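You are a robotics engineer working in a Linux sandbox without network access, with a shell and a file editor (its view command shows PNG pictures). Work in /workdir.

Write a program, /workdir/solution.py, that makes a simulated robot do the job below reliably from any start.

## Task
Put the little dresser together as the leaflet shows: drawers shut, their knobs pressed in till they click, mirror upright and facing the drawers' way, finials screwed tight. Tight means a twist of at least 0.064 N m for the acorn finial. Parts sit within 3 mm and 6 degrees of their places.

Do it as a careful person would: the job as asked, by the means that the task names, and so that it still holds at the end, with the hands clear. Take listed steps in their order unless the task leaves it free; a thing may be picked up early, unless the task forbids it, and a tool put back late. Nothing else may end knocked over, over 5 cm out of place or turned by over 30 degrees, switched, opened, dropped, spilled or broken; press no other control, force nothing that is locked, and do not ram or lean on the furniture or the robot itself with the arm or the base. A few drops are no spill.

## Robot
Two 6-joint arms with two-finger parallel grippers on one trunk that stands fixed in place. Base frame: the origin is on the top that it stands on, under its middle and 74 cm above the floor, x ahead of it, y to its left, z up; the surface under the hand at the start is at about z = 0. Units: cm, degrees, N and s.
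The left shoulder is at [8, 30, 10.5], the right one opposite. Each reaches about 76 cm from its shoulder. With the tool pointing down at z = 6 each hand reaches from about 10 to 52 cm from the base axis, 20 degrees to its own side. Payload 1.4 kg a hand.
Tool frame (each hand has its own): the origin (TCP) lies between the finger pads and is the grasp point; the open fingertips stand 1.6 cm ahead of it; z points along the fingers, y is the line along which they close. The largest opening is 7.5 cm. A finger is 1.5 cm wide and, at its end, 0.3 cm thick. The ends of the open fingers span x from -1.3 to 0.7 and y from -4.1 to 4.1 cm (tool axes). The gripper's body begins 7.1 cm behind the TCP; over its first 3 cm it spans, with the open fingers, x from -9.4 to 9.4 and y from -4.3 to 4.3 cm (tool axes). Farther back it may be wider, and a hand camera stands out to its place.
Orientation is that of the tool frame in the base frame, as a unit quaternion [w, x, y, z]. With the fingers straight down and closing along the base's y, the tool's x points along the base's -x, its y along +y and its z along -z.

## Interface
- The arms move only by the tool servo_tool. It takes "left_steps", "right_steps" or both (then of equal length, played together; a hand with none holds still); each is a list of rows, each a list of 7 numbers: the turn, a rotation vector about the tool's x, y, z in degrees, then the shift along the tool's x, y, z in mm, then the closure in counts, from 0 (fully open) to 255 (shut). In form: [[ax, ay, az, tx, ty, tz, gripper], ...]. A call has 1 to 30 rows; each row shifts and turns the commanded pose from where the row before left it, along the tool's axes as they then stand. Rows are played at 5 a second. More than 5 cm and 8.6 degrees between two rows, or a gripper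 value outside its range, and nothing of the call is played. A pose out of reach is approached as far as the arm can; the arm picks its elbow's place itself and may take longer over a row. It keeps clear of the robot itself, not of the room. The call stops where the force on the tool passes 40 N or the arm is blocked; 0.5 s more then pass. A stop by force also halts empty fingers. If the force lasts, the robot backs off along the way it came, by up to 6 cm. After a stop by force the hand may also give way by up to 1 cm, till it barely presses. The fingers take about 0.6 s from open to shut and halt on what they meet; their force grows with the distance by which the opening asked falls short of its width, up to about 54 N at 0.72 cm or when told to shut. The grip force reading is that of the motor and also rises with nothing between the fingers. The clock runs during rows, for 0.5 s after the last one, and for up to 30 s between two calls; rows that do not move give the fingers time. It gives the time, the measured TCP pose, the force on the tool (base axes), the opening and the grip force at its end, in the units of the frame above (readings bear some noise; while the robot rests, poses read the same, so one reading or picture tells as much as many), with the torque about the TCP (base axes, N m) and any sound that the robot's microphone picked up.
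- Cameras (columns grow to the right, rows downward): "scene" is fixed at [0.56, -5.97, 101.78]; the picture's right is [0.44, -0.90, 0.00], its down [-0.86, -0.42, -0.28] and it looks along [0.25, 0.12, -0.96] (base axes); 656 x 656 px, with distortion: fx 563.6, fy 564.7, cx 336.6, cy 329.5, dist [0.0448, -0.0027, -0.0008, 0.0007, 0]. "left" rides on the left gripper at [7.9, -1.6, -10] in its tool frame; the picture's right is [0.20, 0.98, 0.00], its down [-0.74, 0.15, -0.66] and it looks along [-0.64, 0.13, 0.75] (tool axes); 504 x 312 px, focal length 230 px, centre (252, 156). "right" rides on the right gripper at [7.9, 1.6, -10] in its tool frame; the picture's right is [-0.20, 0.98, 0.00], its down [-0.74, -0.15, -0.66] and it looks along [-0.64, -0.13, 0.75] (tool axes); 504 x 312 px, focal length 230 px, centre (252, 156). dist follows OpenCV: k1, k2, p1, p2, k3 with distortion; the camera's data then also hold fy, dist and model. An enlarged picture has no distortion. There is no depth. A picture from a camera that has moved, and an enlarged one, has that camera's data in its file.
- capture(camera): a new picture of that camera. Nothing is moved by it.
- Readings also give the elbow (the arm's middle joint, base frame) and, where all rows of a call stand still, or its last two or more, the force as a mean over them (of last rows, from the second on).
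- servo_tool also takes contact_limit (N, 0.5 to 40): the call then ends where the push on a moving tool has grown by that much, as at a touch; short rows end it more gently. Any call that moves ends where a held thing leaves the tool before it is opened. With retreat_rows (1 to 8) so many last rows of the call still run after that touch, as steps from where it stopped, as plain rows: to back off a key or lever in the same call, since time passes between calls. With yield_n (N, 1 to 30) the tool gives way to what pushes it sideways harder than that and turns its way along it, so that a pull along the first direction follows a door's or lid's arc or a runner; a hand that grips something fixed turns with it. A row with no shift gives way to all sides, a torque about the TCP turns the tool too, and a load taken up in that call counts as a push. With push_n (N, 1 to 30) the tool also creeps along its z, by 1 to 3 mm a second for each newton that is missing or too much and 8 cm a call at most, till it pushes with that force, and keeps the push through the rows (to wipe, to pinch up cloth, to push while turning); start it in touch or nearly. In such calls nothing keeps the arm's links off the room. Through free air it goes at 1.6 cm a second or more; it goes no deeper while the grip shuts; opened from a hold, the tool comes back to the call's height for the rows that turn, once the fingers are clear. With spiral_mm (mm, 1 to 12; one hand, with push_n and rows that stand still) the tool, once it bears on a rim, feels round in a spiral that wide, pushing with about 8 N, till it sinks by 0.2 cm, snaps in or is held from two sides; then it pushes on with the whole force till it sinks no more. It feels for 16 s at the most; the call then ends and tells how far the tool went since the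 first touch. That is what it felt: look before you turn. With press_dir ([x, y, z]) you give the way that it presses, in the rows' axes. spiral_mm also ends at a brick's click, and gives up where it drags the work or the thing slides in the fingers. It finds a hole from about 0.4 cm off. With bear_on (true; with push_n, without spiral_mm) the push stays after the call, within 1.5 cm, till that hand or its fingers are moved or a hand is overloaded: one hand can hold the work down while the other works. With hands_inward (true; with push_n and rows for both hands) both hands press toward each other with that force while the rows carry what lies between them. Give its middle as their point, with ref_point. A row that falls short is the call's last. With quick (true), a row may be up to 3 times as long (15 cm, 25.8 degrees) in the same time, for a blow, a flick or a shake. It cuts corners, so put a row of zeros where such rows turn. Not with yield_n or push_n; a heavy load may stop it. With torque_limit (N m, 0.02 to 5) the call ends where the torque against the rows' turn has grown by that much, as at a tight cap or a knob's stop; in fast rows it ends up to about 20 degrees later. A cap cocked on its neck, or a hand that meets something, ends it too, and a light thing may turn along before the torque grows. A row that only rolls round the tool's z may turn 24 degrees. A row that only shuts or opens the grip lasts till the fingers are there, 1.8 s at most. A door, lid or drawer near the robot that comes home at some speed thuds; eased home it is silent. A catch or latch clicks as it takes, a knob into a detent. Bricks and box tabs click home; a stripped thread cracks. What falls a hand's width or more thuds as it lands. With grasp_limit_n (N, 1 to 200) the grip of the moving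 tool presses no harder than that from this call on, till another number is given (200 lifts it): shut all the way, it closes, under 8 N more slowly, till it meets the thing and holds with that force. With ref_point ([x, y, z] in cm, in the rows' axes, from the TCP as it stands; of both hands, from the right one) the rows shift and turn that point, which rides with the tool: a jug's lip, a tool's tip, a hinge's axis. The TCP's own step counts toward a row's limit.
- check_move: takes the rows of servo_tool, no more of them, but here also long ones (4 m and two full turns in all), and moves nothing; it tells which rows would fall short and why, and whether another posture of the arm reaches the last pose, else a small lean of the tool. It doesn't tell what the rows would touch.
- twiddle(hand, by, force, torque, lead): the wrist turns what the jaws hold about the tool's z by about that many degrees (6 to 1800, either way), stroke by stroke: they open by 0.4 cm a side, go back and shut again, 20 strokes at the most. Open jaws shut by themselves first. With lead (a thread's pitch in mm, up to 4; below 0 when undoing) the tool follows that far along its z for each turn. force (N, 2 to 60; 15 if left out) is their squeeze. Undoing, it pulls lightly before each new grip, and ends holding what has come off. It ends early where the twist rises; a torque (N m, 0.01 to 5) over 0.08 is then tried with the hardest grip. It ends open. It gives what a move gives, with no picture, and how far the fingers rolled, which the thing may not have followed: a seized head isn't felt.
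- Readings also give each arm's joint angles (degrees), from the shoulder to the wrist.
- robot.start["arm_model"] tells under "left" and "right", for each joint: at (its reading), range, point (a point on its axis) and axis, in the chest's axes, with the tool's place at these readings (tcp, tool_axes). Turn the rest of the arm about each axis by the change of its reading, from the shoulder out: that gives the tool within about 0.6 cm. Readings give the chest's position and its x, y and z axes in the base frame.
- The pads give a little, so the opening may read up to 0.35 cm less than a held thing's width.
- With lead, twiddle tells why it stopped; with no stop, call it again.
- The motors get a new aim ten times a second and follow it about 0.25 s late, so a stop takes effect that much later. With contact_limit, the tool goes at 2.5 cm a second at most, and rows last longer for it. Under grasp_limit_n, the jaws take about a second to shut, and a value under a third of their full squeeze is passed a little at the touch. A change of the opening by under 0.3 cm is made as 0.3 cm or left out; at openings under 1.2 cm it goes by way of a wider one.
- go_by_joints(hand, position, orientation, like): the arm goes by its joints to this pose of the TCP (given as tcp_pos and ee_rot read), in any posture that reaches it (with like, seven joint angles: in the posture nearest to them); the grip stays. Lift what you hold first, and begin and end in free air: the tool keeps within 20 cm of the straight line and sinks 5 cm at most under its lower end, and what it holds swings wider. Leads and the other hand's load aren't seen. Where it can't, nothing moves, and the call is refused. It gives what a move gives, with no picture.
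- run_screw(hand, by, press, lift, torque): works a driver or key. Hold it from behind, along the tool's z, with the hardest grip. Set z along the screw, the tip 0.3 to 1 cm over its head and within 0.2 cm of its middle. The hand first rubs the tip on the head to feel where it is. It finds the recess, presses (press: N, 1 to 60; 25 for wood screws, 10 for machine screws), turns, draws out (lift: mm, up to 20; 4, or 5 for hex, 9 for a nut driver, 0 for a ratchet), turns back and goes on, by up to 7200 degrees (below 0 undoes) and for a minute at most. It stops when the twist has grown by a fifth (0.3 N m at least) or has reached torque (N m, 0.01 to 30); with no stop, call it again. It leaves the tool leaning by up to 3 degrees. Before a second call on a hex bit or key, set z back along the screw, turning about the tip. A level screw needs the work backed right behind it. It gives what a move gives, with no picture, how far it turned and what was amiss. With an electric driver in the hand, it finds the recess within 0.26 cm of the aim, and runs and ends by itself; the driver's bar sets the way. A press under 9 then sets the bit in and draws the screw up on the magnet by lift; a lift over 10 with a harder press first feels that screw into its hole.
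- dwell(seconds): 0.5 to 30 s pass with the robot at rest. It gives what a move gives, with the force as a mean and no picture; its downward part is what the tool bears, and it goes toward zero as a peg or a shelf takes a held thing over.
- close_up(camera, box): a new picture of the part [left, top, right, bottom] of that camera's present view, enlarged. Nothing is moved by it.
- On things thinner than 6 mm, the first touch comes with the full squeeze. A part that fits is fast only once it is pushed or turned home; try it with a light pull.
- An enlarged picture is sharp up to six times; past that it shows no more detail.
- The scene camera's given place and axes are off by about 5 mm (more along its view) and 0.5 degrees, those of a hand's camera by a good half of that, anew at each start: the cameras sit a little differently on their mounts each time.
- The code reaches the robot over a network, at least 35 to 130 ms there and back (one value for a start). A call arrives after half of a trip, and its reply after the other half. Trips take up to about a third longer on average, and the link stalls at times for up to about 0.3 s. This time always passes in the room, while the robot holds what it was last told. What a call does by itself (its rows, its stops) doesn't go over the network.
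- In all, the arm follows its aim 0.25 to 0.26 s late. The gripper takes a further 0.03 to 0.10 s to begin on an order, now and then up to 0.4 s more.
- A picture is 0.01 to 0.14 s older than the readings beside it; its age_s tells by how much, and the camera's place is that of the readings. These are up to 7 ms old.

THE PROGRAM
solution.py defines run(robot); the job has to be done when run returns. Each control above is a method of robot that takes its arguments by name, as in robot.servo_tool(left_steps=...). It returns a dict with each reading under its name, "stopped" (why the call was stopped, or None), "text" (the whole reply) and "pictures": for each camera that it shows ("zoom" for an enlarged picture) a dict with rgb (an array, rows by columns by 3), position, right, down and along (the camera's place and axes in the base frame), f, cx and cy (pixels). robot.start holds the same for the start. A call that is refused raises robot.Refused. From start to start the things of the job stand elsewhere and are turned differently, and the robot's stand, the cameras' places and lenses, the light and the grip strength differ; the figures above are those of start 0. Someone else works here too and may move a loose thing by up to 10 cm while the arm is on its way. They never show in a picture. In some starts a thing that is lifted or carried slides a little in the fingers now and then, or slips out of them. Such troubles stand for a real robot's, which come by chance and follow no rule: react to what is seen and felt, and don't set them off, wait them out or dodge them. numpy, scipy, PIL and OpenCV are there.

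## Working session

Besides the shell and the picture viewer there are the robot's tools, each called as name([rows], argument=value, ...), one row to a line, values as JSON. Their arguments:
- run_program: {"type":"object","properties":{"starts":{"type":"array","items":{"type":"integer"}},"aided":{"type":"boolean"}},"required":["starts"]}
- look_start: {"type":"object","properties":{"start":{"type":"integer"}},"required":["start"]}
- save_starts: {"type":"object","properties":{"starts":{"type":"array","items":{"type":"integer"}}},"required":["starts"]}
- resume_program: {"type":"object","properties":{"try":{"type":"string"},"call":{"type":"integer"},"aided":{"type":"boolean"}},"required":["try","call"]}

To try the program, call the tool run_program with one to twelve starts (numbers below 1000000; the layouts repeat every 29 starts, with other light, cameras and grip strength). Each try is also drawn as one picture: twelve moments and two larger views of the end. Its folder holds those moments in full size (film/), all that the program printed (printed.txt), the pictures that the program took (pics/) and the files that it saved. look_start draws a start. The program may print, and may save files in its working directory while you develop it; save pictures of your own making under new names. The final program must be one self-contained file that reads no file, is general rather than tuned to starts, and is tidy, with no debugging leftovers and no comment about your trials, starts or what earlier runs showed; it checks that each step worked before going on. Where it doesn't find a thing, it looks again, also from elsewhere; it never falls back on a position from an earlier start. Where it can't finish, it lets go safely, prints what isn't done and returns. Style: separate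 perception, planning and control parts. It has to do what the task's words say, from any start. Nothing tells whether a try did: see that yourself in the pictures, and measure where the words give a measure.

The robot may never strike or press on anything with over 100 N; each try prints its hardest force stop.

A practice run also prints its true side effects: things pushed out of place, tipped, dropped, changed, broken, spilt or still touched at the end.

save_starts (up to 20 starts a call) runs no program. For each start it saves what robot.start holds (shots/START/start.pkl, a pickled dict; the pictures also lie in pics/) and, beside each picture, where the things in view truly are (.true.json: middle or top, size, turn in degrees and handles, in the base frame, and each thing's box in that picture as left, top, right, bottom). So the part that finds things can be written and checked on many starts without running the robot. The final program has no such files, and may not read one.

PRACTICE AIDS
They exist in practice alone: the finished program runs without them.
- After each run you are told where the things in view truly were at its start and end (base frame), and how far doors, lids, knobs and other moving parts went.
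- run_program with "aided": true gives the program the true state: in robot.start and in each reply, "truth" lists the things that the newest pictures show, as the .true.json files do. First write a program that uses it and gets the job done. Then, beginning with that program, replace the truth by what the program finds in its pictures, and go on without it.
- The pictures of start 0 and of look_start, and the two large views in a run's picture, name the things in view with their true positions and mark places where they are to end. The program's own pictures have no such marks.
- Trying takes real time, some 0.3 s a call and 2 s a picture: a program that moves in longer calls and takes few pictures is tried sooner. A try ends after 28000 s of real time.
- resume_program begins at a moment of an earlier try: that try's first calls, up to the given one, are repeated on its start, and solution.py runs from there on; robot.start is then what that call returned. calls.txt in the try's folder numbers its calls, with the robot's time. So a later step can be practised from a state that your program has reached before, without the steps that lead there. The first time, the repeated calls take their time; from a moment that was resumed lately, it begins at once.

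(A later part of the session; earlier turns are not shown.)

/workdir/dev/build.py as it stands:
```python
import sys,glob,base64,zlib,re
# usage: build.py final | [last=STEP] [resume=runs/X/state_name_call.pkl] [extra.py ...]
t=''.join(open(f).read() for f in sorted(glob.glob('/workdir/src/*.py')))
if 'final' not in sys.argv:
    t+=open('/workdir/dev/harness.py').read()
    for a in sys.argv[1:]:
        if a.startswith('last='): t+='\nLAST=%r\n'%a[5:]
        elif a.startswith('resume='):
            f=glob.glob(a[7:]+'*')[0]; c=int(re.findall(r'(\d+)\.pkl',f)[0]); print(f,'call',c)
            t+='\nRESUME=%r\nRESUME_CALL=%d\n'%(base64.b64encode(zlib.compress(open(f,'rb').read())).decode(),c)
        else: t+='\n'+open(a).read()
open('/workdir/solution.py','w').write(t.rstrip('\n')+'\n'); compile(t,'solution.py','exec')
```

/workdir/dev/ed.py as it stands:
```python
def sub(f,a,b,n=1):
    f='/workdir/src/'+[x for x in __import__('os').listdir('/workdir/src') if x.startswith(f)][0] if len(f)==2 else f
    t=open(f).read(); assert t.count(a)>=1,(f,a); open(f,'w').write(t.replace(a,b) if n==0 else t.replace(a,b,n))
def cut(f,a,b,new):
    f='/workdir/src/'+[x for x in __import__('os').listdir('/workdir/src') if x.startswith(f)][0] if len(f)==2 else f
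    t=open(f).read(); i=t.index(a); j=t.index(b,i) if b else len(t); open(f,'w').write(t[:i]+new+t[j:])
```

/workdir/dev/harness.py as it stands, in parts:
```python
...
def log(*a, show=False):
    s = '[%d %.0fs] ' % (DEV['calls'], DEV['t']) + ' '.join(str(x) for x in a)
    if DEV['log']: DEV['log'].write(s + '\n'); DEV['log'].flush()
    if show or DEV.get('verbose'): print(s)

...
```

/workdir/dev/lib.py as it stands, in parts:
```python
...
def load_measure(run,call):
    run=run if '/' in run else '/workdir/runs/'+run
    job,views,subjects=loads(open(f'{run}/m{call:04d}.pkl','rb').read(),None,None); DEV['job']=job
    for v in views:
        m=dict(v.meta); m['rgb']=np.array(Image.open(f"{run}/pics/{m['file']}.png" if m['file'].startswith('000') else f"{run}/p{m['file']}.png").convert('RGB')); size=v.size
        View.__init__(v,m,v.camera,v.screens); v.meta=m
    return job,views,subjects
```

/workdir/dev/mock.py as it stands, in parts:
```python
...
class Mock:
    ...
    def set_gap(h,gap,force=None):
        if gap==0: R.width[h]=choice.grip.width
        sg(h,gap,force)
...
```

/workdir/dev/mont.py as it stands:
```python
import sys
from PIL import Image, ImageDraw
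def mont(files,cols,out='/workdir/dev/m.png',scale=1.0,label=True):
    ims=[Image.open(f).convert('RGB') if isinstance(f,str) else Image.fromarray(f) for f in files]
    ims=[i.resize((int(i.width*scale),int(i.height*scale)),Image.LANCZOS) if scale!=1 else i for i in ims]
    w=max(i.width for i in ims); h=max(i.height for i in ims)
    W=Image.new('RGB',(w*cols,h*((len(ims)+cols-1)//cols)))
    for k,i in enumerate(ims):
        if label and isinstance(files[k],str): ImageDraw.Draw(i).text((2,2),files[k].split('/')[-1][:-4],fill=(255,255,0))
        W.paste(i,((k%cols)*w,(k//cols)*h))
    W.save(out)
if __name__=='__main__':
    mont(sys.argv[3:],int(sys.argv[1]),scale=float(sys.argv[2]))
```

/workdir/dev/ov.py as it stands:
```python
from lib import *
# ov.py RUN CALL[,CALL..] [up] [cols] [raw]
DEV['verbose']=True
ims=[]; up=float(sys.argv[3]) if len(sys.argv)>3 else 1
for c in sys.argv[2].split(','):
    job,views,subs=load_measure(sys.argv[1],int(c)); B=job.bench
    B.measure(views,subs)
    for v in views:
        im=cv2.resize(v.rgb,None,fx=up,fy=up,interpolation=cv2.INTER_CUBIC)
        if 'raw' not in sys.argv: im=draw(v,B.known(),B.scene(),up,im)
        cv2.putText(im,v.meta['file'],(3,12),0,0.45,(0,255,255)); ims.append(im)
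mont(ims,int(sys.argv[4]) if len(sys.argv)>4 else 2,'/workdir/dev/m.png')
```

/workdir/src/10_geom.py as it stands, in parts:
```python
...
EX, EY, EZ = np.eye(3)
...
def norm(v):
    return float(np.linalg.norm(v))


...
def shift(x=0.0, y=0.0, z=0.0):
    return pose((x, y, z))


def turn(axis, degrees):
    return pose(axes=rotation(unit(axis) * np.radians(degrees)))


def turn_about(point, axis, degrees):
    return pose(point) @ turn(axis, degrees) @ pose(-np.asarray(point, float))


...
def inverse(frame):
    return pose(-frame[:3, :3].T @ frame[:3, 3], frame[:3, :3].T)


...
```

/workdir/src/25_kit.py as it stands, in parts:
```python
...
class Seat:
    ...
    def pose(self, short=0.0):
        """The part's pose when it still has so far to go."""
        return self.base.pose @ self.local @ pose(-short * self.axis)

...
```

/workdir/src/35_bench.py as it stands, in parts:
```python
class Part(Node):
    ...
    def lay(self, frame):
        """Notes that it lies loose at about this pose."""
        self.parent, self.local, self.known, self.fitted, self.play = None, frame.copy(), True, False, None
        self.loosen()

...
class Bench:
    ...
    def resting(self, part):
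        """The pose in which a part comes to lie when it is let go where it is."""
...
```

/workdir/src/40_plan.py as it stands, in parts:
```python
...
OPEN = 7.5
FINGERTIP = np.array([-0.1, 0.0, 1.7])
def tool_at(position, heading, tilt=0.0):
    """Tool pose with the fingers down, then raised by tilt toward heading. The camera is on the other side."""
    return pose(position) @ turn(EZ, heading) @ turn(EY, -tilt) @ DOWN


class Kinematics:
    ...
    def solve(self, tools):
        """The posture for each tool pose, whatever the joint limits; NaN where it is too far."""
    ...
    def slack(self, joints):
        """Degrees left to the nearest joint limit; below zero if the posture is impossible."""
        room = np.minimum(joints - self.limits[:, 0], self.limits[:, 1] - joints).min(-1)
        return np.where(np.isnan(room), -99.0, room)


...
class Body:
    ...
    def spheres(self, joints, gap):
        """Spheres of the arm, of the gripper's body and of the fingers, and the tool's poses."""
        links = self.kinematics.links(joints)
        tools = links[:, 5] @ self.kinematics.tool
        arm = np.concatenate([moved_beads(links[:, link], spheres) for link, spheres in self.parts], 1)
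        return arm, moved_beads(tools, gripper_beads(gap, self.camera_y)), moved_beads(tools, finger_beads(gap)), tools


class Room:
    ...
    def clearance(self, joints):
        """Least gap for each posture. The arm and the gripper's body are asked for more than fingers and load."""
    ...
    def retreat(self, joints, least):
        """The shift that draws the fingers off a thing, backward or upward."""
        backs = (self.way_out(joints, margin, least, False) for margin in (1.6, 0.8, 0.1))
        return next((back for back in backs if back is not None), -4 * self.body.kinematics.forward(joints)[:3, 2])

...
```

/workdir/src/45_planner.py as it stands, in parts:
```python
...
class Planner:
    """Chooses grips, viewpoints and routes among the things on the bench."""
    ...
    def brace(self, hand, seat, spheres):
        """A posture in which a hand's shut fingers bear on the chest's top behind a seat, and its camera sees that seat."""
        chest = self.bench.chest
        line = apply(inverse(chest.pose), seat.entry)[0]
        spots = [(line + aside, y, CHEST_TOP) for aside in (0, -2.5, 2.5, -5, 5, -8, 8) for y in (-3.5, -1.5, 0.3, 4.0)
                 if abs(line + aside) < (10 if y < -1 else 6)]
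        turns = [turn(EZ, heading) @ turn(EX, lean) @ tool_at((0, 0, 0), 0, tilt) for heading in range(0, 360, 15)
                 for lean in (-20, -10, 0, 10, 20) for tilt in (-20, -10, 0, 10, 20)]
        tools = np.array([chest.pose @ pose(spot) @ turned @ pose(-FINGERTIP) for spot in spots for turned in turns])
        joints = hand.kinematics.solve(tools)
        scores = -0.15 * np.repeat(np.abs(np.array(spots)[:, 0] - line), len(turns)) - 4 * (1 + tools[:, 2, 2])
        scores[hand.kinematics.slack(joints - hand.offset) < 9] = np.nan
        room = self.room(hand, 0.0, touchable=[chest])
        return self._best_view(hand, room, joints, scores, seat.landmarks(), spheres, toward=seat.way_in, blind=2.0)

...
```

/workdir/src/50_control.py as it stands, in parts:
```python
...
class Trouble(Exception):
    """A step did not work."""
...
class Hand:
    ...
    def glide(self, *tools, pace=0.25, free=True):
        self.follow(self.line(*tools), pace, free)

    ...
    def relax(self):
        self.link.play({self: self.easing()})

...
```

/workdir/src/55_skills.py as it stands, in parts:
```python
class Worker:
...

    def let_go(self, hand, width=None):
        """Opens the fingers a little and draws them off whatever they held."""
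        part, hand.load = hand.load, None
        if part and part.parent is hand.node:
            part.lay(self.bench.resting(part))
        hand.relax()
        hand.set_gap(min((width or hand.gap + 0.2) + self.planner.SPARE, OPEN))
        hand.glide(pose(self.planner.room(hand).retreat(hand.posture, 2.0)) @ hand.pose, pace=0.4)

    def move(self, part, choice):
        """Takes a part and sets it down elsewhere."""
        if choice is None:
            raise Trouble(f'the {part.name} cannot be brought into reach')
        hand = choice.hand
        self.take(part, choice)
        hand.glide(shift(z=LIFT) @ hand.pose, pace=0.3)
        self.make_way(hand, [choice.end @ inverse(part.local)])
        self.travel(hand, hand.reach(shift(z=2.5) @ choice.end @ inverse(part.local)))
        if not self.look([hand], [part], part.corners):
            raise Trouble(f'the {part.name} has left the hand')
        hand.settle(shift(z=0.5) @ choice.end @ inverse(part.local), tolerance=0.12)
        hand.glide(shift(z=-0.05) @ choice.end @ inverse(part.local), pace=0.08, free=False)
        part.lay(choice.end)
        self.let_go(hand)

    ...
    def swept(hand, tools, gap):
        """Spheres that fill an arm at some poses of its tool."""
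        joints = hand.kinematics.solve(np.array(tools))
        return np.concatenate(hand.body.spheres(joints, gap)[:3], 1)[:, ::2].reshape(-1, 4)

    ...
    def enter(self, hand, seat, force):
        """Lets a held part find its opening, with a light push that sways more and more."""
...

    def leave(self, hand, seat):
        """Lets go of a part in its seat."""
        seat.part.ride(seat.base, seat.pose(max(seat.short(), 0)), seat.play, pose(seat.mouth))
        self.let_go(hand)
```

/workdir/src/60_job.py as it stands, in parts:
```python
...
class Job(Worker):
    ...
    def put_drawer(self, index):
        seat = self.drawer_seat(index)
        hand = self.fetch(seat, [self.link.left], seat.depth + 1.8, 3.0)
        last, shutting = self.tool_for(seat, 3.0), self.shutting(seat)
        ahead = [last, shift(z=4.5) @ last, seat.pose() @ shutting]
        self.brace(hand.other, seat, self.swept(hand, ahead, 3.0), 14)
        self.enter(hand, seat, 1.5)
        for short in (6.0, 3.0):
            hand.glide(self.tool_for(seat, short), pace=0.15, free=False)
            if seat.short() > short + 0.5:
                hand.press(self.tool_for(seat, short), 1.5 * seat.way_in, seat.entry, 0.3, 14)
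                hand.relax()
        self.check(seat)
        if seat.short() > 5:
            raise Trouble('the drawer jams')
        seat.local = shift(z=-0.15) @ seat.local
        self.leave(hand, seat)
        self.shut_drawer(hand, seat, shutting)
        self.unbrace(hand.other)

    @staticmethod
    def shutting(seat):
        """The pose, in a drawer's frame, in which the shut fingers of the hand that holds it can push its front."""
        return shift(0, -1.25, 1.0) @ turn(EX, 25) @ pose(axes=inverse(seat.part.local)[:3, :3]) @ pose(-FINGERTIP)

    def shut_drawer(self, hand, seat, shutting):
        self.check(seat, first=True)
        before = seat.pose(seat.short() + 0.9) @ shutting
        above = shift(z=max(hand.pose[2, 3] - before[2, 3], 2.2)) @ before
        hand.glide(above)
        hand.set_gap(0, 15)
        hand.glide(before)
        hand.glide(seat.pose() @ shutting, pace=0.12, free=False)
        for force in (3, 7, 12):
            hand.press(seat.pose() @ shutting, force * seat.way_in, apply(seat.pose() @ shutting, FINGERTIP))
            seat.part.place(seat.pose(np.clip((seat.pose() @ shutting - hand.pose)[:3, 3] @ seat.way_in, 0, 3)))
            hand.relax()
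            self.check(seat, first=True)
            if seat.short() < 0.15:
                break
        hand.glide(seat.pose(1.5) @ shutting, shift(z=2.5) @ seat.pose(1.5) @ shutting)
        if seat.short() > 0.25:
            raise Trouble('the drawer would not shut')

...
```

```bash
cd /workdir/dev && cat > t17.py <<'E'
def brace(self, hand, seat, spheres):
    chest = self.bench.chest
    room = self.room(hand, 0.0, touchable=[chest]); n=len(spheres)//3
    P=[(h,l,t) for h in range(0, 360, 15) for l in (-30,-20, -10, 0, 10, 20,30) for t in (-30,-20, -10, 0, 10, 20,30)]
    turns=np.array([turn(EZ, h) @ turn(EX, l) @ tool_at((0, 0, 0), 0, t) for h,l,t in P])
    base=room.others
    for name,sp in (('last',spheres[:n]),('lift',spheres[n:2*n]),('shut',spheres[2*n:])):
      room.others=np.vstack([base,sp]); print(name)
      for y in (-3.5,0.3,2,4.0,5.2):
        out=[]
        for x in (0,2.5,5.3,7,10):
            tools=chest.pose@pose((x,y,7.4))@turns@pose(-FINGERTIP); j=hand.kinematics.solve(tools); ok=hand.kinematics.slack(j)>9
            c=np.full(len(j),-9.); c[ok]=room.clearance(j[ok]); out.append('%.1f%s'%(c.max(),P[c.argmax()]))
        print(y,*out)
    raise Trouble('x')
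Planner.brace=brace
E
python3 mock.py t17.py 0 13
```

```text
0 last
-3.5 -0.4(45, 0, -30) 0.4(90, 30, -20) 1.0(75, 20, -20) 1.0(75, 10, -20) 0.9(165, 30, 20)
0.3 0.5(90, 30, -10) 1.3(60, 20, -20) 1.8(45, 10, -20) 2.0(60, 10, -10) 1.3(180, 10, 10)
2 0.8(45, 10, -20) 1.3(60, 10, -10) 2.0(60, 20, -10) 2.1(210, 0, 30) 1.7(60, 0, 0)
4.0 0.9(60, 20, -10) 1.8(30, 10, -20) 2.0(210, 0, 30) 2.2(30, 0, 0) 2.2(45, 0, 10)
5.2 0.9(75, 20, 0) 1.6(15, 10, -30) 2.1(195, 0, 30) 2.2(195, 0, 30) 2.2(45, 0, 10)
lift
-3.5 -2.3(75, 30, -30) -1.2(60, 20, -30) -0.0(45, 0, -30) -0.4(60, 10, -30) -0.1(165, 30, 20)
0.3 -0.8(60, 30, -30) -0.1(15, -10, -30) 0.6(45, 20, -30) 0.8(150, 30, 30) 0.9(150, 30, 20)
2 -0.6(45, 20, -30) -0.0(30, 10, -30) 0.9(30, 10, -30) 1.0(135, 30, 20) 1.2(135, 30, 20)
4.0 -0.4(60, 30, -20) 0.2(15, 0, -30) 1.1(30, 10, -20) 1.4(30, 10, -20) 1.9(135, 20, 20)
5.2 -0.6(30, 20, -30) 0.1(30, 20, -30) 1.0(15, 10, -30) 1.4(45, 20, -10) 1.4(195, 0, 30)
shut
-3.5 1.9(45, 0, -20) 1.6(75, 10, -10) 1.7(165, 30, 20) 1.7(165, 30, 20) 1.2(165, 20, 10)
0.3 2.2(30, 10, -10) 2.2(30, 0, -20) 2.2(45, 0, -10) 2.2(60, 0, 0) 2.2(150, 10, 10)
2 2.2(30, 10, -10) 2.2(30, 0, -10) 2.2(45, 0, 0) 2.2(45, 0, 0) 2.2(150, 0, 10)
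4.0 2.2(30, 10, -10) 2.2(30, 10, -10) 2.2(30, 10, -10) 2.2(30, 0, 0) 2.2(45, 0, 10)
5.2 2.2(30, 20, -10) 2.2(15, 10, -20) 2.2(30, 10, 0) 2.2(30, 10, 0) 2.2(30, 10, 30)
[18 36s] FAILED drawer0 Trouble('x')
[18 36s] end pics 5 cpu 11 wall 11
13 last
-3.5 -0.4(45, 0, -30) 0.4(45, 0, -30) 1.2(60, 10, -30) 1.0(180, 30, 30) 0.9(180, 30, 30)
0.3 0.9(75, 30, -20) 1.5(60, 20, -20) 1.9(60, 10, -20) 1.9(165, 20, 30) 1.3(165, 20, 20)
2 1.1(60, 20, -20) 1.8(45, 10, -20) 2.2(60, 10, -10) 2.1(75, 10, -10) 1.5(210, 0, 20)
4.0 1.4(75, 30, -10) 2.2(45, 20, -20) 2.2(45, 10, -10) 2.2(60, 10, 0) 2.0(60, 0, 10)
5.2 1.4(90, 30, 0) 2.2(30, 10, -20) 2.2(45, 20, -10) 2.2(45, 10, 0) 2.2(60, 0, 10)
lift
-3.5 -1.7(75, 30, -30) -1.0(60, 20, -30) 0.0(60, 10, -30) -0.5(60, 10, -30) 0.6(180, 30, 30)
0.3 -0.6(60, 20, -30) 0.2(45, 10, -30) 0.9(45, 10, -30) 1.1(60, 10, -20) 0.7(165, 20, 20)
2 -0.3(45, 10, -30) 0.7(30, 0, -30) 1.3(45, 10, -20) 1.4(150, 30, 20) 1.3(150, 20, 20)
4.0 -0.1(30, 10, -30) 0.9(30, 10, -30) 1.5(45, 20, -20) 1.7(135, 30, 20) 1.5(135, 20, 10)
5.2 0.2(60, 30, -20) 1.0(45, 20, -20) 2.0(30, 10, -20) 1.8(45, 10, -10) 2.2(135, 20, 20)
shut
-3.5 2.1(45, 0, -20) 1.9(165, 30, 20) 1.7(165, 30, 20) 1.7(165, 30, 20) 1.3(180, 20, 20)
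0.3 2.2(30, 10, -10) 2.2(30, 0, -10) 2.2(60, 10, -10) 2.2(60, 0, 0) 2.2(165, 10, 10)
2 2.2(30, 0, -20) 2.2(30, 0, -20) 2.2(45, 10, 10) 2.2(60, 0, 10) 2.2(150, 0, 10)
4.0 2.2(30, 10, -20) 2.2(30, 10, -20) 2.2(45, 10, -10) 2.2(30, 10, 20) 2.2(45, 0, 20)
5.2 2.2(30, 10, -20) 2.2(30, 10, -20) 2.2(30, 10, 10) 2.2(30, 10, 20) 2.2(45, 0, 20)
[19 45s] FAILED drawer0 Trouble('x')
[19 45s] end pics 5 cpu 10 wall 10
```

```bash
cd /workdir/dev && python3 - <<'E'
from ed import *
cut('55',"    def let_go(","\n    def move(",'''    def let_go(self, hand, width=None, retreat=None):
        """Opens the fingers a little and draws them off whatever they held, through some poses if given."""
        part, hand.load = hand.load, None
        if part and part.parent is hand.node:
            part.lay(self.bench.resting(part))
        hand.relax()
        hand.set_gap(min((width or hand.gap + 0.2) + self.planner.SPARE, OPEN))
        hand.glide(*retreat or [pose(self.planner.room(hand).retreat(hand.posture, 2.0)) @ hand.pose], pace=0.4)
''')
sub('55',"    def leave(self, hand, seat):","    def leave(self, hand, seat, retreat=None):")
sub('55',"pose(seat.mouth))\n        self.let_go(hand)","pose(seat.mouth))\n        self.let_go(hand, retreat=retreat)")
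cut('60',"        last, shutting =","        self.enter(",'''        grip = inverse(seat.part.local)
        lifting = [shift(z=rise) @ turn_about((0, -0.25, 2.1), EX, lean) @ grip for rise, lean in ((1.5, 5), (3.0, 15), (4.2, 25))]
        shutting = shift(0, -1.25, 1.0) @ turn(EX, 25) @ pose(axes=grip[:3, :3]) @ pose(-FINGERTIP)
        ahead = [seat.pose(3.0) @ tool for tool in [grip] + lifting] + [seat.pose() @ shutting]
        self.brace(hand.other, seat, self.swept(hand, ahead, 3.0), 14)
''')
cut('60',"    @staticmethod\n    def shutting","    def shut_drawer","")
sub('60',"        self.leave(hand, seat)\n        self.shut","        self.leave(hand, seat, [seat.part.pose @ tool for tool in lifting])\n        self.shut")
sub('45',"for y in (-3.5, -1.5, 0.3, 4.0)","for y in (-3.5, -1.5, 0.3, 3.4, 4.5)")
E
time python3 mock.py 2>&1 | grep -v 'end pics'; cd ..; python3 dev/build.py
```

```text
0 [18 36s] TIGHT right -0.2 ['travel', 'brace', 'put_drawer']
[26 57s] TIGHT left 0.4 ['put_drawer']
[56 127s] TIGHT left 0.4 ['put_drawer']
[77 175s] TIGHT left 0.1 ['travel', 'fetch', 'put_knob']
1 [27 64s] TIGHT left 0.3 ['put_drawer']
[57 134s] TIGHT left 0.3 ['put_drawer']
2 [1 1s] TIGHT right -0.1 ['travel', 'take', 'take', 'set_chest']
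[28 70s] TIGHT left 0.3 ['put_drawer']
[58 140s] TIGHT left 0.3 ['put_drawer']
3 [114 265s] TIGHT left 0.4 ['travel', 'fetch', 'put_knob']
4 [28 58s] TIGHT right -0.1 ['travel', 'brace', 'put_drawer']
[88 203s] TIGHT left 0.3 ['travel', 'fetch', 'put_knob']
[109 254s] TIGHT left 0.3 ['settle', 'take', 'take']
5 [78 181s] TIGHT left 0.3 ['travel', 'fetch', 'put_knob']
[114 258s] TIGHT left 0.3 ['travel', 'fetch', 'put_knob']
6 [1 1s] TIGHT right 0.1 ['travel', 'take', 'take', 'set_chest']
[29 79s] TIGHT left 0.3 ['put_drawer']
[79 192s] TIGHT left 0.4 ['travel', 'fetch', 'put_knob']
7 [29 65s] TIGHT right 0.1 ['travel', 'brace', 'put_drawer']
[38 87s] TIGHT left 0.3 ['put_drawer']
8 [19 47s] TIGHT right 0.3 ['travel', 'brace', 'put_drawer']
[28 69s] TIGHT left 0.3 ['put_drawer']
[79 187s] TIGHT left 0.4 ['travel', 'fetch', 'put_knob']
9 [71 167s] FAILED knob0 Trouble('the knob cannot be brought into reach')
10 [79 193s] TIGHT left 0.3 ['travel', 'fetch', 'put_knob']
11 [112 246s] TIGHT left 0.2 ['travel', 'fetch', 'put_knob']
12 [28 64s] TIGHT right -0.5 ['travel', 'brace', 'put_drawer']
[36 84s] TIGHT left 0.3 ['put_drawer']
[87 207s] TIGHT left 0.3 ['travel', 'fetch', 'put_knob']
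13 [19 45s] TIGHT right 0.1 ['travel', 'brace', 'put_drawer']
[28 67s] TIGHT left 0.3 ['put_drawer']
[80 190s] TIGHT left 0.3 ['travel', 'fetch', 'put_knob']
[100 241s] TIGHT left 0.4 ['settle', 'take', 'take']
14 [18 40s] TIGHT right 0.1 ['travel', 'brace', 'put_drawer']
15 [1 1s] TIGHT right -0.0 ['travel', 'take', 'take', 'set_chest']
[28 75s] TIGHT left 0.4 ['put_drawer']
[79 197s] TIGHT left 0.3 ['travel', 'fetch', 'put_knob']
16 [18 39s] TIGHT right 0.0 ['travel', 'brace', 'put_drawer']
[27 61s] TIGHT left 0.3 ['put_drawer']
[77 174s] TIGHT left 0.4 ['travel', 'fetch', 'put_knob']
17 [18 38s] TIGHT right -0.1 ['travel', 'brace', 'put_drawer']
[56 125s] TIGHT left -1.0 ['put_drawer']
[59 130s] TIGHT left -0.4 ['let_go', 'leave', 'put_drawer']
[77 174s] TIGHT left 0.3 ['travel', 'fetch', 'put_knob']
[113 250s] TIGHT left 0.2 ['travel', 'fetch', 'put_knob']
18 [19 45s] TIGHT right 0.0 ['travel', 'brace', 'put_drawer']
[28 67s] TIGHT left 0.3 ['put_drawer']
19 [27 68s] TIGHT left 0.3 ['put_drawer']
[57 139s] TIGHT left -0.2 ['put_drawer']
[60 143s] TIGHT left 0.3 ['let_go', 'leave', 'put_drawer']
[79 190s] TIGHT left 0.2 ['travel', 'fetch', 'put_knob']
real	2m31.738s
user	2m29.663s
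sys	0m2.135s
```

run_program(starts=[0,5,13])

```text
start 0: the program ran to its end; ended at 197 s after 116 calls; force stops 0; side effects: none; picture: runs/019_start0/film.png
truly, at the start (base frame, cm): little teal chest middle [26.8, 3.8, 4.9], turned -90.0 degrees; little drawer middle [21.5, 24.2, 2.8], turned -90.0 degrees; little drawer middle [35.0, 24.3, 2.8], turned -90.0 degrees; scalloped rail middle [26.4, -19.7, 2.4], turned -90.0 degrees; mirror post middle [19.3, -14.3, 8.4], turned -90.0 degrees; mirror post middle [19.4, -20.3, 8.4], turned 90.0 degrees; arched mirror middle [34.4, -19.7, 7.8], turned -90.0 degrees; brass drawer knob middle [20.7, 35.3, 2.4], turned -90.0 degrees; brass drawer knob middle [28.7, 35.3, 2.4], turned -90.0 degrees; acorn finial middle [16.5, -26.1, 1.8], turned 158.0 degrees; acorn finial middle [29.7, -29.8, 1.8], turned 124.0 degrees; yellow t-shirt middle [58.9, 20.6, 3.5], its own corners (two of the hem, then the upper outer ends) [[61.3, 14.6, 0.1], [56.6, 19.7, 0.1], [60.0, 31.2, 0.1], [62.8, 23.0, 0.1]], the middle of its top edge [61.0, 22.2, 7.7], 17% lying open; dresser leaflet middle [58.4, -11.0, 13.3], turned -90.0 degrees; dresser project board middle [28.7, 3.8, 1.4], turned -90.0 degrees
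truly, at the end (base frame, cm): little teal chest middle [32.9, 3.8, 4.9], turned -90.0 degrees; little drawer middle [31.5, -1.5, 4.6], turned -90.0 degrees; little drawer middle [31.6, 9.1, 4.6], turned -90.0 degrees; scalloped rail middle [26.4, -19.7, 2.4], turned -90.0 degrees; mirror post middle [19.3, -14.3, 8.4], turned -90.0 degrees; arched mirror middle [34.4, -19.7, 7.8], turned -90.0 degrees; brass drawer knob middle [20.7, 35.3, 2.4], turned -90.0 degrees; brass drawer knob middle [28.7, 35.3, 2.4], turned -90.0 degrees; acorn finial middle [29.7, -29.8, 1.8], turned 124.0 degrees; dresser project board middle [28.7, 3.8, 1.4], turned -90.0 degrees; yellow t-shirt middle [58.9, 20.6, 3.5], its own corners (two of the hem, then the upper outer ends) [[61.3, 14.6, 0.1], [56.6, 19.7, 0.1], [60.0, 31.2, 0.1], [62.8, 23.0, 0.1]], the middle of its top edge [61.0, 22.2, 7.7], 17% lying open; dresser leaflet middle [58.4, -11.0, 13.3], turned -90.0 degrees
[116 197s] FAILED knob0 Trouble('the knob cannot be brought into reach')
[116 197s] end pics 45 cpu 22 wall 400

start 5: the program ran to its end; ended at 238 s after 148 calls; force stops 0; side effects: none; picture: runs/019_start5/film.png
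truly, at the start (base frame, cm): little teal chest middle [31.2, 1.8, 4.9], turned -84.0 degrees; little drawer middle [28.0, 20.3, 2.8], turned -92.0 degrees; little drawer middle [41.5, 19.9, 2.8], turned -92.0 degrees; scalloped rail middle [31.3, -23.7, 2.4], turned -92.0 degrees; mirror post middle [24.4, -18.1, 8.4], turned -92.0 degrees; mirror post middle [23.4, -23.6, 8.3], turned 88.0 degrees; arched mirror middle [39.3, -24.0, 7.8], turned -92.0 degrees; brass drawer knob middle [27.8, 31.4, 2.4], turned -92.0 degrees; brass drawer knob middle [35.7, 31.2, 2.4], turned -92.0 degrees; acorn finial middle [17.8, -29.3, 1.3], turned -119.0 degrees; acorn finial middle [30.7, -37.2, 1.3], turned -106.0 degrees; yellow t-shirt middle [63.9, 15.6, 3.5], its own corners (two of the hem, then the upper outer ends) [[66.3, 9.6, 0.1], [61.6, 14.7, 0.1], [65.0, 26.2, 0.1], [67.8, 18.0, 0.1]], the middle of its top edge [66.0, 17.2, 7.7], 17% lying open; dresser project board middle [34.5, -0.4, 1.4], turned -92.0 degrees; dresser leaflet middle [63.0, -14.7, 13.3], turned -89.0 degrees; armchair leaflet middle [49.5, -26.6, -21.2], turned 0.0 degrees
truly, at the end (base frame, cm): little teal chest middle [33.9, -0.1, 4.9], turned -92.0 degrees; little drawer middle [32.4, -5.3, 4.6], turned -92.0 degrees; little drawer middle [32.7, 5.2, 4.6], turned -92.0 degrees; scalloped rail middle [31.3, -23.7, 2.4], turned -92.0 degrees; mirror post middle [24.5, -18.1, 8.4], turned -92.0 degrees; mirror post middle [23.4, -23.5, 8.3], turned 88.0 degrees; arched mirror middle [39.3, -24.0, 7.8], turned -92.0 degrees; brass drawer knob middle [27.8, 31.4, 2.4], turned -92.0 degrees; brass drawer knob middle [35.7, 31.2, 2.4], turned -92.0 degrees; acorn finial middle [17.8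, -29.3, 1.3], turned -114.0 degrees; acorn finial middle [30.7, -37.2, 1.3], turned -106.0 degrees; dresser project board middle [34.5, -0.3, 1.4], turned -92.0 degrees; yellow t-shirt middle [63.9, 15.6, 3.5], its own corners (two of the hem, then the upper outer ends) [[66.3, 9.6, 0.1], [61.6, 14.7, 0.1], [65.0, 26.2, 0.1], [67.8, 18.0, 0.1]], the middle of its top edge [66.0, 17.2, 7.7], 17% lying open; dresser leaflet middle [63.0, -14.7, 13.3], turned -89.0 degrees
[148 237s] FAILED knob0 Trouble('the fingers missed the knob')
[148 237s] end pics 52 cpu 21 wall 510

start 13: the program ran to its end; ended at 177 s after 107 calls; force stops 0; side effects: mini chest is still touched; picture: runs/019_start13/film.png
truly, at the start (base frame, cm): little teal chest middle [30.6, 7.6, 4.9], turned -144.0 degrees; little drawer middle [23.9, 26.7, 2.8], turned -91.0 degrees; little drawer middle [37.4, 26.5, 2.8], turned -91.0 degrees; scalloped rail middle [28.0, -17.4, 2.4], turned -91.0 degrees; mirror post middle [21.1, -11.8, 8.4], turned -91.0 degrees; mirror post middle [21.0, -17.8, 8.4], turned 89.0 degrees; arched mirror middle [36.0, -17.5, 7.8], turned -91.0 degrees; brass drawer knob middle [23.4, 37.7, 2.4], turned -91.0 degrees; brass drawer knob middle [31.4, 37.6, 2.4], turned -91.0 degrees; acorn finial middle [13.7, -21.2, 1.2], turned -34.0 degrees; acorn finial middle [23.9, -32.9, 1.2], turned -109.0 degrees; yellow t-shirt middle [58.9, 20.6, 3.5], its own corners (two of the hem, then the upper outer ends) [[61.3, 14.6, 0.1], [56.6, 19.7, 0.1], [60.0, 31.2, 0.1], [62.8, 23.0, 0.1]], the middle of its top edge [61.0, 22.2, 7.7], 17% lying open; dresser leaflet middle [57.4, -10.7, 13.3], turned -90.0 degrees; dresser project board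 middle [30.7, 6.1, 1.4], turned -91.0 degrees
truly, at the end (base frame, cm): little teal chest middle [33.6, 5.9, 4.9], turned -92.0 degrees; little drawer middle [32.0, 0.6, 4.6], turned -92.0 degrees; little drawer middle [28.7, 11.5, 4.6], turned -93.0 degrees; scalloped rail middle [28.0, -17.4, 2.4], turned -91.0 degrees; mirror post middle [21.1, -11.8, 8.4], turned -91.0 degrees; arched mirror middle [36.0, -17.5, 7.8], turned -91.0 degrees; brass drawer knob middle [23.4, 37.7, 2.4], turned -91.0 degrees; brass drawer knob middle [31.4, 37.6, 2.4], turned -91.0 degrees; acorn finial middle [13.7, -21.2, 1.2], turned -34.0 degrees; acorn finial middle [23.9, -32.9, 1.2], turned -109.0 degrees; dresser project board middle [30.7, 6.1, 1.4], turned -91.0 degrees; yellow t-shirt middle [58.9, 20.6, 3.5], its own corners (two of the hem, then the upper outer ends) [[61.3, 14.6, 0.1], [56.6, 19.7, 0.1], [60.0, 31.2, 0.1], [62.8, 23.0, 0.1]], the middle of its top edge [61.0, 22.2, 7.7], 17% lying open; dresser leaflet middle [57.4, -10.7, 13.3], turned -90.0 degrees
[106 177s] FAILED drawer1 Trouble('something holds the left arm back')
[106 177s] end pics 37 cpu 17 wall 349
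```

```bash
cd /workdir; cat > dev/lg.sh <<'E'
#!/bin/bash
# lg.sh RUN FROMCALL TOCALL [grep -v pattern]
awk -v a=$2 -v b=$3 '/^\[/{n=substr($1,2)+0; if(n>=a&&n<=b)print}' /workdir/runs/$1/log.txt | grep -v "${4:-zzzz}" | sed 's/  */ /g; s/\[ /[/g; s/ \]/]/g' | cut -c1-${5:-190}
E
chmod +x dev/lg.sh; dev/lg.sh 019_start13 60 110 measure; echo; dev/lg.sh 019_start5 140 150;  echo; dev/lg.sh 019_start0 30 116 'measure\|glide'
```

```text
[64 104s] check drawer in 9.62 aside [0.02 0. 0.09] turn [-0.1 0. 0.1]
[65 107s] glide left want [-2.13 -1.86 -3.25 6.4 0.03 2.43] left [-0.15 -0.35 -0.23 -0.1 0.09 0.66] err [-0.05 -0.19 0.28]
[67 110s] glide right want [-0. -0.05 -4.47 4.52 0. 0.] left [0.09 -0.06 -0.29 -0.45 -0.01 -0.01] err [0.19 0.22 0.17]
[67 110s] == drawer1
[67 110s] take drawer left z [-0.03 0. -1.] x [0.01 1. 0.] depth 0.3 score 3.86
[68 111s] gap left 2.9 None -> 2.9 0.0
[70 123s] travel left to [32.94 26.86 8.64] q [-16. 4. 19. -22. -0. -75.] left [-0.06 0.93 -0.57 0.01 -0.22 -0.64] cpu 0.8
[72 124s] glide left want [0.09 1.69 2.19 -3.19 -0.25 -0.6] left [0.09 -0.26 0.12 0.49 -0.16 -0.2] err [-0.23 0.07 0.07]
[74 126s] glide left want [0.09 1.63 4.85 -6.15 -0.17 -0.28] left [-0.01 -0.34 0.34 0.06 0.14 0.14] err [-0.16 0.08 0.03]
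[75 128s] gap left 0 30 -> 1.47 29.4
[76 130s] glide left want [0. -2.04 -5.3 7.35 0. -0.] left [-0.01 -0.5 0.21 -0.23 -0. -0.01] err [0.02 -0.01 0.13]
[76 130s] near limit right [36. 30.7 -29.9 -4.4 12.2 -64.6]
[77 135s] travel right to [27.55 -29.73 19.12] q [0. -28. 22. -24. 0. 0.] left [-0.77 0.04 -0.45 0.31 0.27 0.85] cpu 0.1
[77 135s] near limit left [-60.5 -5.7 4.8 1.3 -0.6 -33.5]
[78 141s] travel left to [16.71 12.27 5.26] q [-65. -3. 34. -31. -0. -28.] left [0.15 -0.13 -0.61 0.41 -0.3 0.01] cpu 0.1
[78 141s] near limit right [44.4 54.5 -55.4 -1.1 22.6 -73.]
[79 146s] travel right to [33.18 10.7 11.77] q [45. 50. -50. -6. 22. -76.] left [0.37 1.14 -1.62 1.59 0.22 -0.78] cpu 0.0
[80 146s] near limit right [44.4 52.6 -52.9 -3.3 22.6 -73.]
[81 148s] glide right want [0.54 -0.5 5.59 -3.94 0.32 -0.66] left [0.14 -0.38 1.69 -1.51 0. 0.35] err [-0.09 0.07 -0.44]
[82 151s] press right [-0. -0. -14.] () moved [0.1 -0. -0.01] turned [0.3 0.1 -0.2]
[86 151s] check drawer in -1.86 aside [-0.24 -0. -0.26] turn [0.2 0.5 -0.2]
[87 153s] glide left want [2.16 1.01 -1.37 -0.7 0.88 -2.01] left [-0.03 -0.03 0.09 -0.05 0.43 -0.45] err [0.13 0.07 -0.01]
[88 154s] glide left want [-0.03 -0.03 0.09 -0.05 0.43 -0.45] left [0.07 0.06 0.1 -0.06 0.21 -0.14] err [0.07 0.07 -0.05]
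[89 155s] glide left want [0.07 0.06 0.1 -0.06 0.21 -0.14] left [-0.03 0.07 -0. -0.06 0.11 0.27] err [0.01 -0.02 -0.02]
[91 155s] check drawer in -0.35 aside [0.06 -0. 0.1] turn [1.5 -0.1 -0.2]
[92 157s] glide left want [1.11 0.62 -0.58 0.02 0.03 -0.95] left [0.38 0.38 -0.04 -0.15 0.11 -0.19] err [0.19 0.05 -0.12]
[93 161s] press left [1.5 -0.1 -0.] (0.15, 14, 0) moved [1.19 -0.06 -0.07] turned [-0.3 -0.8 -0.1]
[95 161s] check drawer in 1.23 aside [0.03 -0. 0.1] turn [0.6 -0. -0.2]
[97 164s] glide left want [4.61 3.48 -3.57 0.49 -0.5 -4.17] left [0.09 0.34 0.07 -0.42 0.39 -0.13] err [0.2 -0. -0.17]
[98 167s] glide left want [4.7 4.45 -4.42 -0.01 0.38 -4.74] left [0.61 1.2 -0.95 -0.14 0.25 -0.43] err [0.59 -0.13 -0.15]
[99 169s] REPLY ['left hand out of reach, approached as far as the arm can: row 7 (row 7: the arm would meet the other arm; short by 0.9 cm and 1.0 degrees)'] None []
[99 169s] press left [1.5 -0.1 -0.] (0.3, 14) moved [-0.01 0.08 0.01] turned [-0.2 0.1 -0.2]
[102 170s] check drawer in 6.08 aside [-0.03 -0. 0.06] turn [-0.2 -0.1 -0.3]
[104 172s] gap left 3.07 None -> 3.15 0.1
[106 177s] AIM ANEW left [0. 0. 2.19 -3.74 0. 0.] -> [0.03 0. 0. -1.8 0. 0.]
[106 177s] FAILED drawer1 Trouble('something holds the left arm back')
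[106 177s] Traceback (most recent call last):
[106 177s] end pics 37 cpu 17 wall 349

[141 228s] measure 2 knob ev 0.67/264 mv 0.14/0.9 hands 0.15/0.7 0.00/0.0 cpu 0.1
[142 230s] glide left want [0.34 0.7 2.49 -6.22 0.65 -0.24] left [0.07 0.25 0.69 0.92 -1.58 -0.03] err [-0.71 -0.48 -0.7]
[143 230s] measure 1 knob ev 0.71/182 mv 0.02/0.1 hands 0.29/0.7 0.00/0.0 cpu 0.1
[144 232s] glide left want [0.44 2.75 4.83 -5.77 -1.23 -0.15] left [0.55 0.38 -0.18 0.3 -1.16 -0.11] err [-0.06 -0.06 -0.12]
[145 233s] gap left 0 54 -> 2.56 58.3
[147 235s] gap left 3.4 None -> 3.46 0.1
[148 237s] glide left want [0. -3.4 -6.23 9.63 -0. -0.] left [-0.15 0.96 -0.3 0.59 -0.08 -0.03] err [-0.13 -0.11 -0.37]
[148 237s] FAILED knob0 Trouble('the fingers missed the knob')
[148 237s] Traceback (most recent call last):
[148 237s] end pics 52 cpu 21 wall 510

[31 68s] check drawer in -2.00 aside [-0.16 -0. -0.31] turn [0. 0.4 -0.3]
[36 74s] check drawer in -0.36 aside [0.13 -0. 0.11] turn [1.2 -0.3 0.2]
[38 80s] press left [1.5 -0. 0.] (0.15, 14, 0) moved [1.12 0.02 -0.02] turned [0.1 -0.5 -0.1]
[40 80s] check drawer in 1.25 aside [0.05 -0. 0.11] turn [0.5 0.1 0.1]
[45 86s] check drawer in 6.48 aside [0.04 -0. -0.] turn [-0.1 0.3 -0.]
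[47 88s] gap left 3.05 None -> 3.05 0.0
[52 92s] check drawer in 6.88 aside [0.05 -0. 0.07] turn [-0.1 -0. 0.]
[54 97s] gap left 0 15 -> 0.0 41.3
[57 104s] press left [3. -0.1 0.] () moved [0.29 -0.11 0.18] turned [-0.6 -0.7 0.]
[62 105s] check drawer in 9.61 aside [0.02 -0. 0.12] turn [-0.1 0. 0.1]
[65 112s] == drawer1
[65 112s] take drawer left z [-0.03 -0. -1.] x [-0. 1. -0.] depth 0.3 score 3.85
[66 113s] gap left 2.9 None -> 2.9 0.1
[68 126s] travel left to [29.91 24.74 8.74] q [-22. -1. 25. -22. -1. -68.] left [0.05 0.55 0.12 0.15 -0.53 -0.21] cpu 1.7
[73 132s] gap left 0 30 -> 1.45 28.0
[75 139s] travel right to [27.43 -29.58 19.49] q [0. -28. 22. -24. 0. 0.] left [-1.09 0.06 0.39 -0.46 0.4 1.68] cpu 0.1
[75 139s] near limit left [-67.5 -4.7 1.3 -3.1 -0.8 -25.8]
[76 145s] travel left to [14.86 9.76 5.71] q [-70. -0. 30. -30. 0. -21.] left [0.04 0.03 0.16 -0.06 0.31 0.18] cpu 0.1
[77 150s] travel right to [32.81 8.88 12.03] q [46. 42. -38. -12. 12. -77.] left [0.33 0.73 -0.48 0.59 0.01 -0.31] cpu 0.0
[80 155s] press right [-0. -0. -14.] () moved [-0.02 -0.07 -0.1] turned [0.5 0.1 -0.1]
[84 155s] check drawer in -1.83 aside [0.1 -0. -0.02] turn [-0.2 0.1 -0.5]
[87 158s] check drawer in -0.49 aside [-0.01 -0. 0.03] turn [1.4 -0.1 0.2]
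[89 164s] press left [1.5 -0. 0.] (0.15, 14, 0) moved [1.2 -0.2 -0.05] turned [0. -0.8 -0.2]
[91 164s] check drawer in 1.35 aside [0.06 -0. 0.02] turn [0.8 0. 0.1]
[96 170s] check drawer in 6.63 aside [0.07 -0. 0.01] turn [0.2 -0.1 -0.2]
[98 173s] gap left 3.05 None -> 3.05 0.1
[103 176s] check drawer in 6.66 aside [0.06 0. 0.1] turn [-0.1 0. -0.1]
[105 181s] gap left 0 15 -> 0.0 41.5
[108 189s] press left [3. -0. 0.] () moved [0.16 -0.05 0.01] turned [-0.2 -0.4 0.1]
[113 190s] check drawer in 9.61 aside [0. 0. 0.13] turn [-0.1 -0. 0.1]
[116 197s] == knob0
[116 197s] FAILED knob0 Trouble('the knob cannot be brought into reach')
[116 197s] Traceback (most recent call last):
[116 197s] end pics 45 cpu 22 wall 400
```

```bash
cd /workdir/dev && python3 ov.py 019_start5 141,143 1.4 2; dev=1; ./lg.sh 019_start5 128 141 measure; python3 - <<'E'
from lib import *
job,views,subs=load_measure('019_start13',102); L,R=job.link.hands
def sp(h,q): return np.concatenate(h.body.spheres(q[None],h.gap)[:3],1)
for n,a,b in (('true',L.posture,R.posture),('read',L.joints,R.joints),('cmdR',L.joints,R.kinematics.solve(R.command)),('cmd',L.kinematics.solve(L.command),R.kinematics.solve(R.command))):
    A,B=sp(L,a)[0],sp(R,b)[0]; D=np.linalg.norm(A[:,None,:3]-B[None,:,:3],axis=2)-A[:,None,3]-B[None,:,3]; i,j=np.unravel_index(D.argmin(),D.shape)
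    print(n,D.min().round(2),i,j,A[i],B[j],a.round(0),b.round(0))
E
```

```text
[0 0s]   measure 2 knob ev 0.67/264 mv 0.14/0.9 hands 0.15/0.7 0.00/0.0 cpu 0.2
[0 0s]   measure 1 knob ev 0.71/182 mv 0.02/0.1 hands 0.29/0.7 0.00/0.0 cpu 0.2
[131 212s] check drawer in 9.61 aside [0.02 0. 0.1] turn [-0.3 0. 0.1]
[132 216s] glide left want [-2.07 -2.25 -3.17 7.13 0.14 2.76] left [0.12 -0.16 0.18 0.08 -0.06 0.63] err [-0.05 0.14 -0.03]
[134 219s] glide right want [0. 0.43 -5.25 4.82 0. 0.] left [0.11 0.13 0.16 -0.21 0. 0.03] err [-0.05 0.07 -0.17]
[134 219s] == knob0
[134 219s] take knob left z [0.57 -0.02 -0.82] x [-0.82 0.02 -0.57] depth 0.7 score 4.30
[135 220s] gap left 3.4 None -> 3.4 0.0
[136 224s] REPLY ['left hand out of reach, approached as far as the arm can: row 12 (row 12: the arm would meet the other arm; short by 2.8 cm and 6.0 degrees)'] None []
[137 225s] REPLY ['left hand out of reach, approached as far as the arm can: row 1 (row 1: the arm would meet the other arm; short by 2.8 cm and 6.0 degrees)'] None []
[139 228s] AIM ANEW left [75.61 -9.38 38.02 -17.28 -14.64 9.75] -> [0.21 0. 0. 0. 0.2 0.65]
[139 228s] travel left to [33.25 30.87 6.05] q [4. -19. 47. -63. -3. -5.] left [0.23 -0.61 -0.62 -1.25 1.51 1.07] cpu 0.3
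true 0.99 19 54 [24.25  7.56 22.32  3.8 ] [28.84 12.59 23.36  2.1 ] [-51.   6.  24. -30.  -0. -42.] [ 45.  49. -43. -11.  22. -76.]
read -0.63 19 54 [25.91  7.81 21.81  3.8 ] [28.73 12.14 22.84  2.1 ] [-48.   9.  21. -26.  -1. -46.] [ 44.  52. -48.  -7.  22. -73.]
cmdR -0.35 46 54 [25.41  8.13 15.21  3.6 ] [28.96 11.99 16.25  2.1 ] [-48.   9.  21. -26.  -1. -46.] [ 44.  56. -44.  -7.  14. -72.]
cmd -0.57 46 54 [25.62  8.11 15.78  3.6 ] [28.96 11.99 16.25  2.1 ] [-48.   9.  20. -25.  -1. -47.] [ 44.  56. -44.  -7.  14. -72.]
```

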